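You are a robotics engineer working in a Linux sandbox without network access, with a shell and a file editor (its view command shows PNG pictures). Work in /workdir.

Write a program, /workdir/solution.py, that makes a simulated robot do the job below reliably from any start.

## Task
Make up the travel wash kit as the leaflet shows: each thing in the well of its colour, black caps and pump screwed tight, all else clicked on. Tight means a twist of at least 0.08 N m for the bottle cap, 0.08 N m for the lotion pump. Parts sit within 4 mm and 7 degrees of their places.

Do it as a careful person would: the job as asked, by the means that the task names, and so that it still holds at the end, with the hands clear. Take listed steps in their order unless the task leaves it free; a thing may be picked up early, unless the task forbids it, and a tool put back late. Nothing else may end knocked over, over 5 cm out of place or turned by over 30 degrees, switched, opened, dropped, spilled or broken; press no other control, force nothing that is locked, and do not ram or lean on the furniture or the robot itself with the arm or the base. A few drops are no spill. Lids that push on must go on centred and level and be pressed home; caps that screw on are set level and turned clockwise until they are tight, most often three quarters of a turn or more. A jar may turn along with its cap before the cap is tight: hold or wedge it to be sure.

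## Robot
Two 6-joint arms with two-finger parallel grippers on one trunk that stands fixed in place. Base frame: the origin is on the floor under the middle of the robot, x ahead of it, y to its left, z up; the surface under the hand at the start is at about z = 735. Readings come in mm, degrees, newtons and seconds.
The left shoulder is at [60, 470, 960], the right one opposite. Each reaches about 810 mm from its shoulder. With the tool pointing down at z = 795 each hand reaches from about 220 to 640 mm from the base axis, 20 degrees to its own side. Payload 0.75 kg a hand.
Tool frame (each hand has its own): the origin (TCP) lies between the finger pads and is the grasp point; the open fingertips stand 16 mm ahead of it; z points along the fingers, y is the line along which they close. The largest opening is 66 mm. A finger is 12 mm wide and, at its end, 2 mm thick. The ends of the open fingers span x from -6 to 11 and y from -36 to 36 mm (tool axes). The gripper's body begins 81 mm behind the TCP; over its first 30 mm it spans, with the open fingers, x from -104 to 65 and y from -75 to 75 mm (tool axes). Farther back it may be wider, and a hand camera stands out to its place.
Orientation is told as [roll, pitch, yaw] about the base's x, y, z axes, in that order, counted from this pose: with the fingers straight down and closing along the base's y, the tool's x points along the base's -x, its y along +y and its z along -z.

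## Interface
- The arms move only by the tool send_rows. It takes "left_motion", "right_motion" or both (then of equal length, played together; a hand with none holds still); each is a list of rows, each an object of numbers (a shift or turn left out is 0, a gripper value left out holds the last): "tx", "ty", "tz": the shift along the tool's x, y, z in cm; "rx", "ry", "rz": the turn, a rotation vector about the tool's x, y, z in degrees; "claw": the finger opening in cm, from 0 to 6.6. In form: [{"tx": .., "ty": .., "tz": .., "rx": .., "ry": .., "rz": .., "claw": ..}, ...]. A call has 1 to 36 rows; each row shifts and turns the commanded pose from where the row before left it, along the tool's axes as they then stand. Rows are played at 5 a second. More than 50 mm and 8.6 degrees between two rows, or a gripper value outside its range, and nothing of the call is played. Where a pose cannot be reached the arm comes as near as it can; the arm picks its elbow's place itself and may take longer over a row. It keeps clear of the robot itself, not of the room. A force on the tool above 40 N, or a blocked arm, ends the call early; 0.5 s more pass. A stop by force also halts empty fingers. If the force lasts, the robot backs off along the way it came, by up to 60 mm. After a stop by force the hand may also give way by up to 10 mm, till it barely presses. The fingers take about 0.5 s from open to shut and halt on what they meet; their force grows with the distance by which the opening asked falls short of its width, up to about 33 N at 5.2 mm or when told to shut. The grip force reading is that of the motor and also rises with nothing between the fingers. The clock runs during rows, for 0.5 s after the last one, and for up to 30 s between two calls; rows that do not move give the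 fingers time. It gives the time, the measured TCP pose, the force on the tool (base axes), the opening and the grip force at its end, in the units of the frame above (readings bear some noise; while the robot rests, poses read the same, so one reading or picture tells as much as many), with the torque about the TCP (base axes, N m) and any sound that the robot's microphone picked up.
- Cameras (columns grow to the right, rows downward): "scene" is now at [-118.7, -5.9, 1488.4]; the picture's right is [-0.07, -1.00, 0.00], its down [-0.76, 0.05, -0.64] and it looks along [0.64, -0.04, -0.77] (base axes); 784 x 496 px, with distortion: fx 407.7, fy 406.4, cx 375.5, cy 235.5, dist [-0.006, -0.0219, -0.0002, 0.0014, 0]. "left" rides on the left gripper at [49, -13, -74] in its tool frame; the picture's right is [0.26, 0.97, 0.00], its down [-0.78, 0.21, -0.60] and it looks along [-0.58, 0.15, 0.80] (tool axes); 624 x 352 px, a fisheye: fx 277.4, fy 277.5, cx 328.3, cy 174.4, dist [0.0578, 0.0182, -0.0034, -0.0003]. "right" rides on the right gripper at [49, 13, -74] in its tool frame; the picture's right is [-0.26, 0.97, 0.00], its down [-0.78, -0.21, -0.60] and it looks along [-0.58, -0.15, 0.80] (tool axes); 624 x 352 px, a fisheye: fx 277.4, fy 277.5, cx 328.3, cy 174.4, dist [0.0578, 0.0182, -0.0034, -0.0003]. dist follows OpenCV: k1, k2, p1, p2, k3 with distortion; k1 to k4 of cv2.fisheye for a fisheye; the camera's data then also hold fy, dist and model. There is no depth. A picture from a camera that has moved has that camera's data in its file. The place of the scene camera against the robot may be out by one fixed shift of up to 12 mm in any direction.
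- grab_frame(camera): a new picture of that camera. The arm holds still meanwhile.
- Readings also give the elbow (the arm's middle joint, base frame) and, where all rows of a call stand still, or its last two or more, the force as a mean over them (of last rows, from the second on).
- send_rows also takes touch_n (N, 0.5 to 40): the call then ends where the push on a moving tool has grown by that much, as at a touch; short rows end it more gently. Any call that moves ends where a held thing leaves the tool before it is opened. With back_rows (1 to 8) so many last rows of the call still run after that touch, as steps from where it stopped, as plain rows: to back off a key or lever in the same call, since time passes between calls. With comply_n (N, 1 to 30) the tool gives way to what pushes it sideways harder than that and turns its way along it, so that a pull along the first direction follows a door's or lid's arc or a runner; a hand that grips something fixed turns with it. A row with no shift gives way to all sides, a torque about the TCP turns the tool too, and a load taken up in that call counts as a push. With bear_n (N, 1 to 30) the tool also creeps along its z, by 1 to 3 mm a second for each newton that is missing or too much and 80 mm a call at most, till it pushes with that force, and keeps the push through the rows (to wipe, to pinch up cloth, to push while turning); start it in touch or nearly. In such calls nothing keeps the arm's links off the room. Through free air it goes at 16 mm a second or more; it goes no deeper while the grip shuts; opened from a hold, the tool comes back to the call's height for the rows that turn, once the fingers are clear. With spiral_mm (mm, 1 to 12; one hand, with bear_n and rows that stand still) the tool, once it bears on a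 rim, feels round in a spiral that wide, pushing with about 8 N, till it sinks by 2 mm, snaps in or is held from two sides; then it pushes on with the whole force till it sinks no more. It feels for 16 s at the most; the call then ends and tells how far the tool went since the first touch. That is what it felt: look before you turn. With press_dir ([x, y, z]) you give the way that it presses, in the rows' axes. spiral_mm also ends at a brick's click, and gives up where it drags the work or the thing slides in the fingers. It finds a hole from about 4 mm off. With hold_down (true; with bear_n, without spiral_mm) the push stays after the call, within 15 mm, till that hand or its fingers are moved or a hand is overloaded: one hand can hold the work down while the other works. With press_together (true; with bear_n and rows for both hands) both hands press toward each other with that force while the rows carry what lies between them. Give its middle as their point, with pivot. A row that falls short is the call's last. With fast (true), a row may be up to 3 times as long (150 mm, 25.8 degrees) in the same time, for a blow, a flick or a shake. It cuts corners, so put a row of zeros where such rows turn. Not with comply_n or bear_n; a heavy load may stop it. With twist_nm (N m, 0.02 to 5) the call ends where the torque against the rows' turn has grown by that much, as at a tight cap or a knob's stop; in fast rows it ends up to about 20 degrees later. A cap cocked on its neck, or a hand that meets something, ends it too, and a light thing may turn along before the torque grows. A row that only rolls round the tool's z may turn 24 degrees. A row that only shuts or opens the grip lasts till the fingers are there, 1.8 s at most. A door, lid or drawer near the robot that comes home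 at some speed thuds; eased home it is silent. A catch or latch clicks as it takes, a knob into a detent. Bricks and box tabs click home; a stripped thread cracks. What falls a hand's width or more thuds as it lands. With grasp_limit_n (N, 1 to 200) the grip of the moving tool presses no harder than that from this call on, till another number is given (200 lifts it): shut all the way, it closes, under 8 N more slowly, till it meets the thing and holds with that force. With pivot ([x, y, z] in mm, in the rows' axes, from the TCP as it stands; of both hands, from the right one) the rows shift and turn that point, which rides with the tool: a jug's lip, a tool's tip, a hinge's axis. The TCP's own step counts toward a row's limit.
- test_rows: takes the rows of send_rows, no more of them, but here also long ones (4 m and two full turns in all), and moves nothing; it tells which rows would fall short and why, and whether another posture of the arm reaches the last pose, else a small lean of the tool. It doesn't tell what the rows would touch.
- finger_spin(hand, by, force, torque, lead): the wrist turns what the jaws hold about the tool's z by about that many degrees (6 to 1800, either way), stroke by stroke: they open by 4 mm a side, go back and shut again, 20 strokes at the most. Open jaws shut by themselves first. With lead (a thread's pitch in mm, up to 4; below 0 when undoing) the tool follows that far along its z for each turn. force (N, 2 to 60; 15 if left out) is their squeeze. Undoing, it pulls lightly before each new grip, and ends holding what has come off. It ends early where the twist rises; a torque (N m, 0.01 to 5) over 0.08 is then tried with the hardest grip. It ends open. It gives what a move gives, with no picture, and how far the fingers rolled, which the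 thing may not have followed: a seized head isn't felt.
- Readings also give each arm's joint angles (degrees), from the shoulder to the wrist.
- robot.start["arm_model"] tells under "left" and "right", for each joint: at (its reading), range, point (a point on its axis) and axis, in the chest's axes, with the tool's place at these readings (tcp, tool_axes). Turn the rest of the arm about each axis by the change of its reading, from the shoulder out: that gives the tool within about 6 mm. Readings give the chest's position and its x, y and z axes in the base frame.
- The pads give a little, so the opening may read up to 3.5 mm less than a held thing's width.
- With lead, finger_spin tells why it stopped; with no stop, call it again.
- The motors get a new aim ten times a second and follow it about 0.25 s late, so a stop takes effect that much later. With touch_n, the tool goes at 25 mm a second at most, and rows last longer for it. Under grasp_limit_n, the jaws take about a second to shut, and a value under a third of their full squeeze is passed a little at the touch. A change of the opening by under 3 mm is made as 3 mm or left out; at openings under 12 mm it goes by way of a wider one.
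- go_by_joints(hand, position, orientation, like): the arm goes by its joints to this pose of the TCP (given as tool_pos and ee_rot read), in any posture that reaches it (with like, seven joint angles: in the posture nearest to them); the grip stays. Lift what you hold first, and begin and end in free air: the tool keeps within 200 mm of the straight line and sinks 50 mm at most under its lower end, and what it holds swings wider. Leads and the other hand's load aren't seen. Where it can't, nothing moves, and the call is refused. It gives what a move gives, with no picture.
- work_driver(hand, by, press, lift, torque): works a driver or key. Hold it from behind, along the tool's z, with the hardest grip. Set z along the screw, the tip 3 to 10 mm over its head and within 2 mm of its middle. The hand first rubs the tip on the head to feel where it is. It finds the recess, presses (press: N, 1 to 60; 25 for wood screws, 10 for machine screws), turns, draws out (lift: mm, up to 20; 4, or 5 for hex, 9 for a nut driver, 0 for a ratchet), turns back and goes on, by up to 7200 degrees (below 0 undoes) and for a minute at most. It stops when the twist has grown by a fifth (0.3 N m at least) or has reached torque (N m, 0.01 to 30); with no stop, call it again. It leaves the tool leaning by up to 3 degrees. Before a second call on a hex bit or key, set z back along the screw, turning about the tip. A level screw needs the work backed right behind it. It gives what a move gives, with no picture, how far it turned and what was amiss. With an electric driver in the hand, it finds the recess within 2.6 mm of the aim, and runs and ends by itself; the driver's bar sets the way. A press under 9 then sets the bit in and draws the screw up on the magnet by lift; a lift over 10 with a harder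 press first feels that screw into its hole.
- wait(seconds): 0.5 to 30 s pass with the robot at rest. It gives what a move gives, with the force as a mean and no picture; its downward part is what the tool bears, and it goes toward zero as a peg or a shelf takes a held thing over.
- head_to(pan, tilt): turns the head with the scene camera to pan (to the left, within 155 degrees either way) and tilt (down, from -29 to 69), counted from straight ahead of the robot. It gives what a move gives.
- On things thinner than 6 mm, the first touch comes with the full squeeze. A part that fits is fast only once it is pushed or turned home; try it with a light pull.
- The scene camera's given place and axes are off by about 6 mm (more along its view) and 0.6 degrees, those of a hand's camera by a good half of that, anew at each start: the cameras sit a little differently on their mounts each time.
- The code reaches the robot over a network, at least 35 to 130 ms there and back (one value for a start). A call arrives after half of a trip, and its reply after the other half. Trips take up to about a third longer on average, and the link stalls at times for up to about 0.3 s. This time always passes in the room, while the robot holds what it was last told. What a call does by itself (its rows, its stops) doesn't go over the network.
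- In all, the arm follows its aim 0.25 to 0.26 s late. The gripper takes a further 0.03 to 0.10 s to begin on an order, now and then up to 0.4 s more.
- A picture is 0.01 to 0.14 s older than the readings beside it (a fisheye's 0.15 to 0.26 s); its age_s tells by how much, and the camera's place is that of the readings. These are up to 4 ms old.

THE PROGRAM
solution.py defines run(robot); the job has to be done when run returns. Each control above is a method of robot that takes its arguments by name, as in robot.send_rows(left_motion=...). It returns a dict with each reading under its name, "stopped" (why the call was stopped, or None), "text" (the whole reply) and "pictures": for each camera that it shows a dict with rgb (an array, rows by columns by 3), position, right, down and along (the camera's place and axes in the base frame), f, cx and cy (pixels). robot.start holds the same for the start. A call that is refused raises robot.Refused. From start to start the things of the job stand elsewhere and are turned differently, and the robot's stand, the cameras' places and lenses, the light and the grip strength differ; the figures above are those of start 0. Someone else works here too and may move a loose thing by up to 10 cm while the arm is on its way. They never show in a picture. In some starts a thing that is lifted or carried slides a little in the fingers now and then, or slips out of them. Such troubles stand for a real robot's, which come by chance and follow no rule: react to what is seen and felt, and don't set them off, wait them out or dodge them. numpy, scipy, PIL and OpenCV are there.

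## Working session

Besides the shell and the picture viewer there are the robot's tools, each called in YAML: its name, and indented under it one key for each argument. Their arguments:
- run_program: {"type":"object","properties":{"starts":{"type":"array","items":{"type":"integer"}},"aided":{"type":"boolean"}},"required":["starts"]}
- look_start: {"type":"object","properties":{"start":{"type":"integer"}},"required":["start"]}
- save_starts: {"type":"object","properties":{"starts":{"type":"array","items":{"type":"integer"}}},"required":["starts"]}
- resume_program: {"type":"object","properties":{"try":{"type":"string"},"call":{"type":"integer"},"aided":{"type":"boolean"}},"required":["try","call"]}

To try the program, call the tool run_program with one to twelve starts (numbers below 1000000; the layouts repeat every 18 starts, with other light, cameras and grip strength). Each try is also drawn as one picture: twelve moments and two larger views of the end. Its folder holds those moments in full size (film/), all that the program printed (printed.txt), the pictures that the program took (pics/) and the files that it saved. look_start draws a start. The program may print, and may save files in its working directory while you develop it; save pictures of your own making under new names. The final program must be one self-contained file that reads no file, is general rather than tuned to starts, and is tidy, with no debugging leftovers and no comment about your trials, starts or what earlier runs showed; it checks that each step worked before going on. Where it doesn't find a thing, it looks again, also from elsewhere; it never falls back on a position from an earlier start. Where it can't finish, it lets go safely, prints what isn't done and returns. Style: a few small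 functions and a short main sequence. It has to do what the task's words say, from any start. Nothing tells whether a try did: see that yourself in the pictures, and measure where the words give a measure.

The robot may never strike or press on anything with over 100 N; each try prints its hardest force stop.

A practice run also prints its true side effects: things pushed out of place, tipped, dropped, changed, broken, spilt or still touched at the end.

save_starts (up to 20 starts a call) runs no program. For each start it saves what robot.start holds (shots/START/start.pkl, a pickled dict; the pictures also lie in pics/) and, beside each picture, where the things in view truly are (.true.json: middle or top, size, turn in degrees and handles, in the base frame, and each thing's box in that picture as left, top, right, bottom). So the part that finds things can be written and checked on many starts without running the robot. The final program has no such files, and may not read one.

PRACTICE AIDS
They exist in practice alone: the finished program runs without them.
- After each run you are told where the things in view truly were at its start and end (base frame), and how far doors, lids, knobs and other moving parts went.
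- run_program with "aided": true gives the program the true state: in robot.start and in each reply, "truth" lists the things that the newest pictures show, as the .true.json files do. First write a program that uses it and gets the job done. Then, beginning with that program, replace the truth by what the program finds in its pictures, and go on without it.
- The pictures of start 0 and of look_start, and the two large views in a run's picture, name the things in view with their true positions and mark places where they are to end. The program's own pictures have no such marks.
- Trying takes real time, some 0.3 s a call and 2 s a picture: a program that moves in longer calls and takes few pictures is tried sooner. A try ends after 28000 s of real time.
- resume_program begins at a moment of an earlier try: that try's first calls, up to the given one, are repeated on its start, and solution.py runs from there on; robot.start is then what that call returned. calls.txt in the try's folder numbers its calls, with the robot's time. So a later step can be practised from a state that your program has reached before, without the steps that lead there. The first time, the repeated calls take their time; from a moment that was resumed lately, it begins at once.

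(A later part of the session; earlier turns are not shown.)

View /workdir/tmp/m.png

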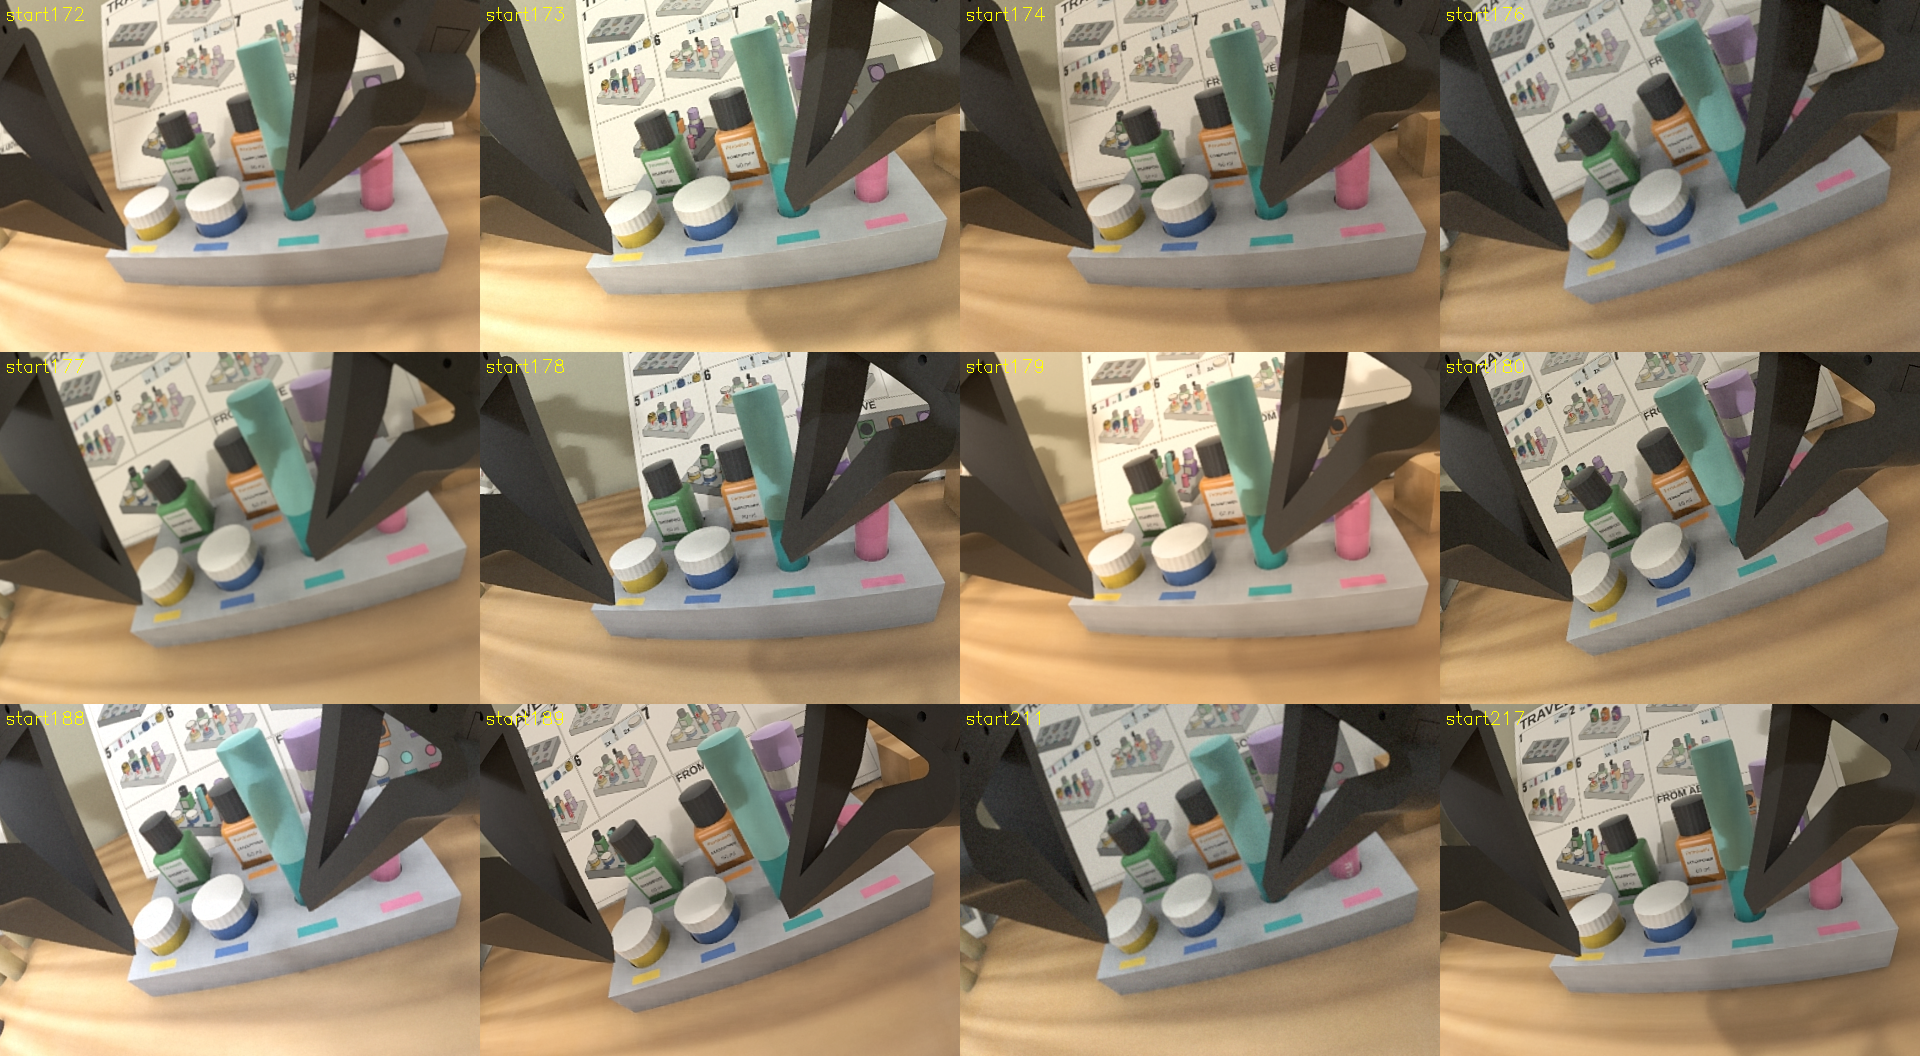

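View /workdir/runs/038_start172/film.png

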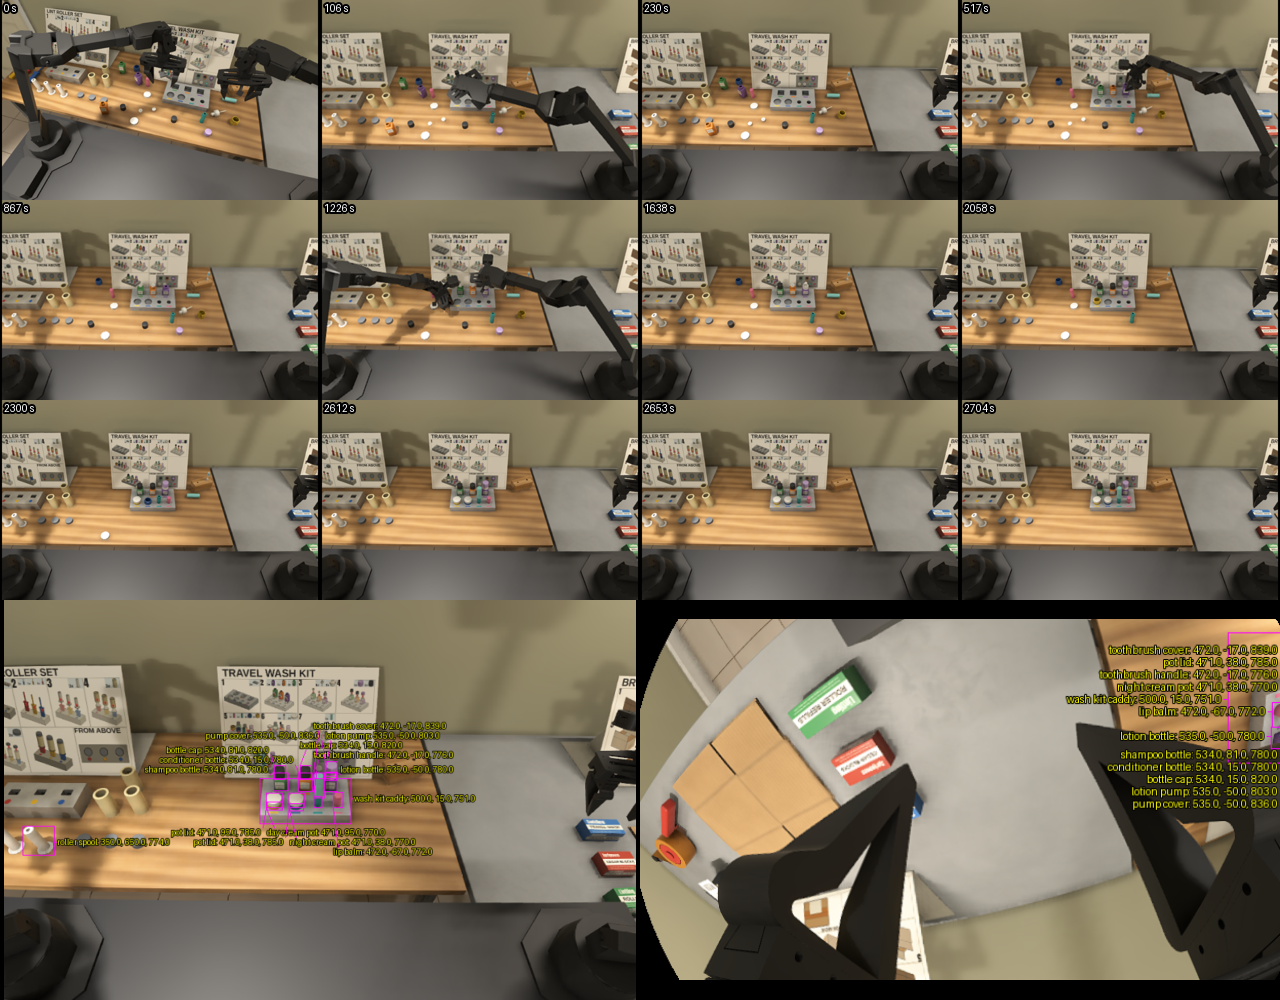

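```bash
cd /workdir && cmp solution.py tmp/solution_run038.py && echo identical && python -m py_compile solution.py && wc -l solution.py && grep -nE "open\(|pickle|truth|imwrite|\.save\(|np\.load" solution.py; ls -d */ | head -30; ls -dt */*038* 2>/dev/null | head -20
```

```text
identical
2127 solution.py
__pycache__/
dev/
pics/
runs/
shots/
src/
start0/
tmp/
runs/038_start177
runs/038_start211
runs/038_start188
runs/038_start172
runs/038_start180
runs/038_start217
runs/038_start179
runs/038_start178
runs/038_start176
runs/038_start189
runs/038_start174
runs/038_start173
tmp/src_run038
tmp/solution_run038.py
```

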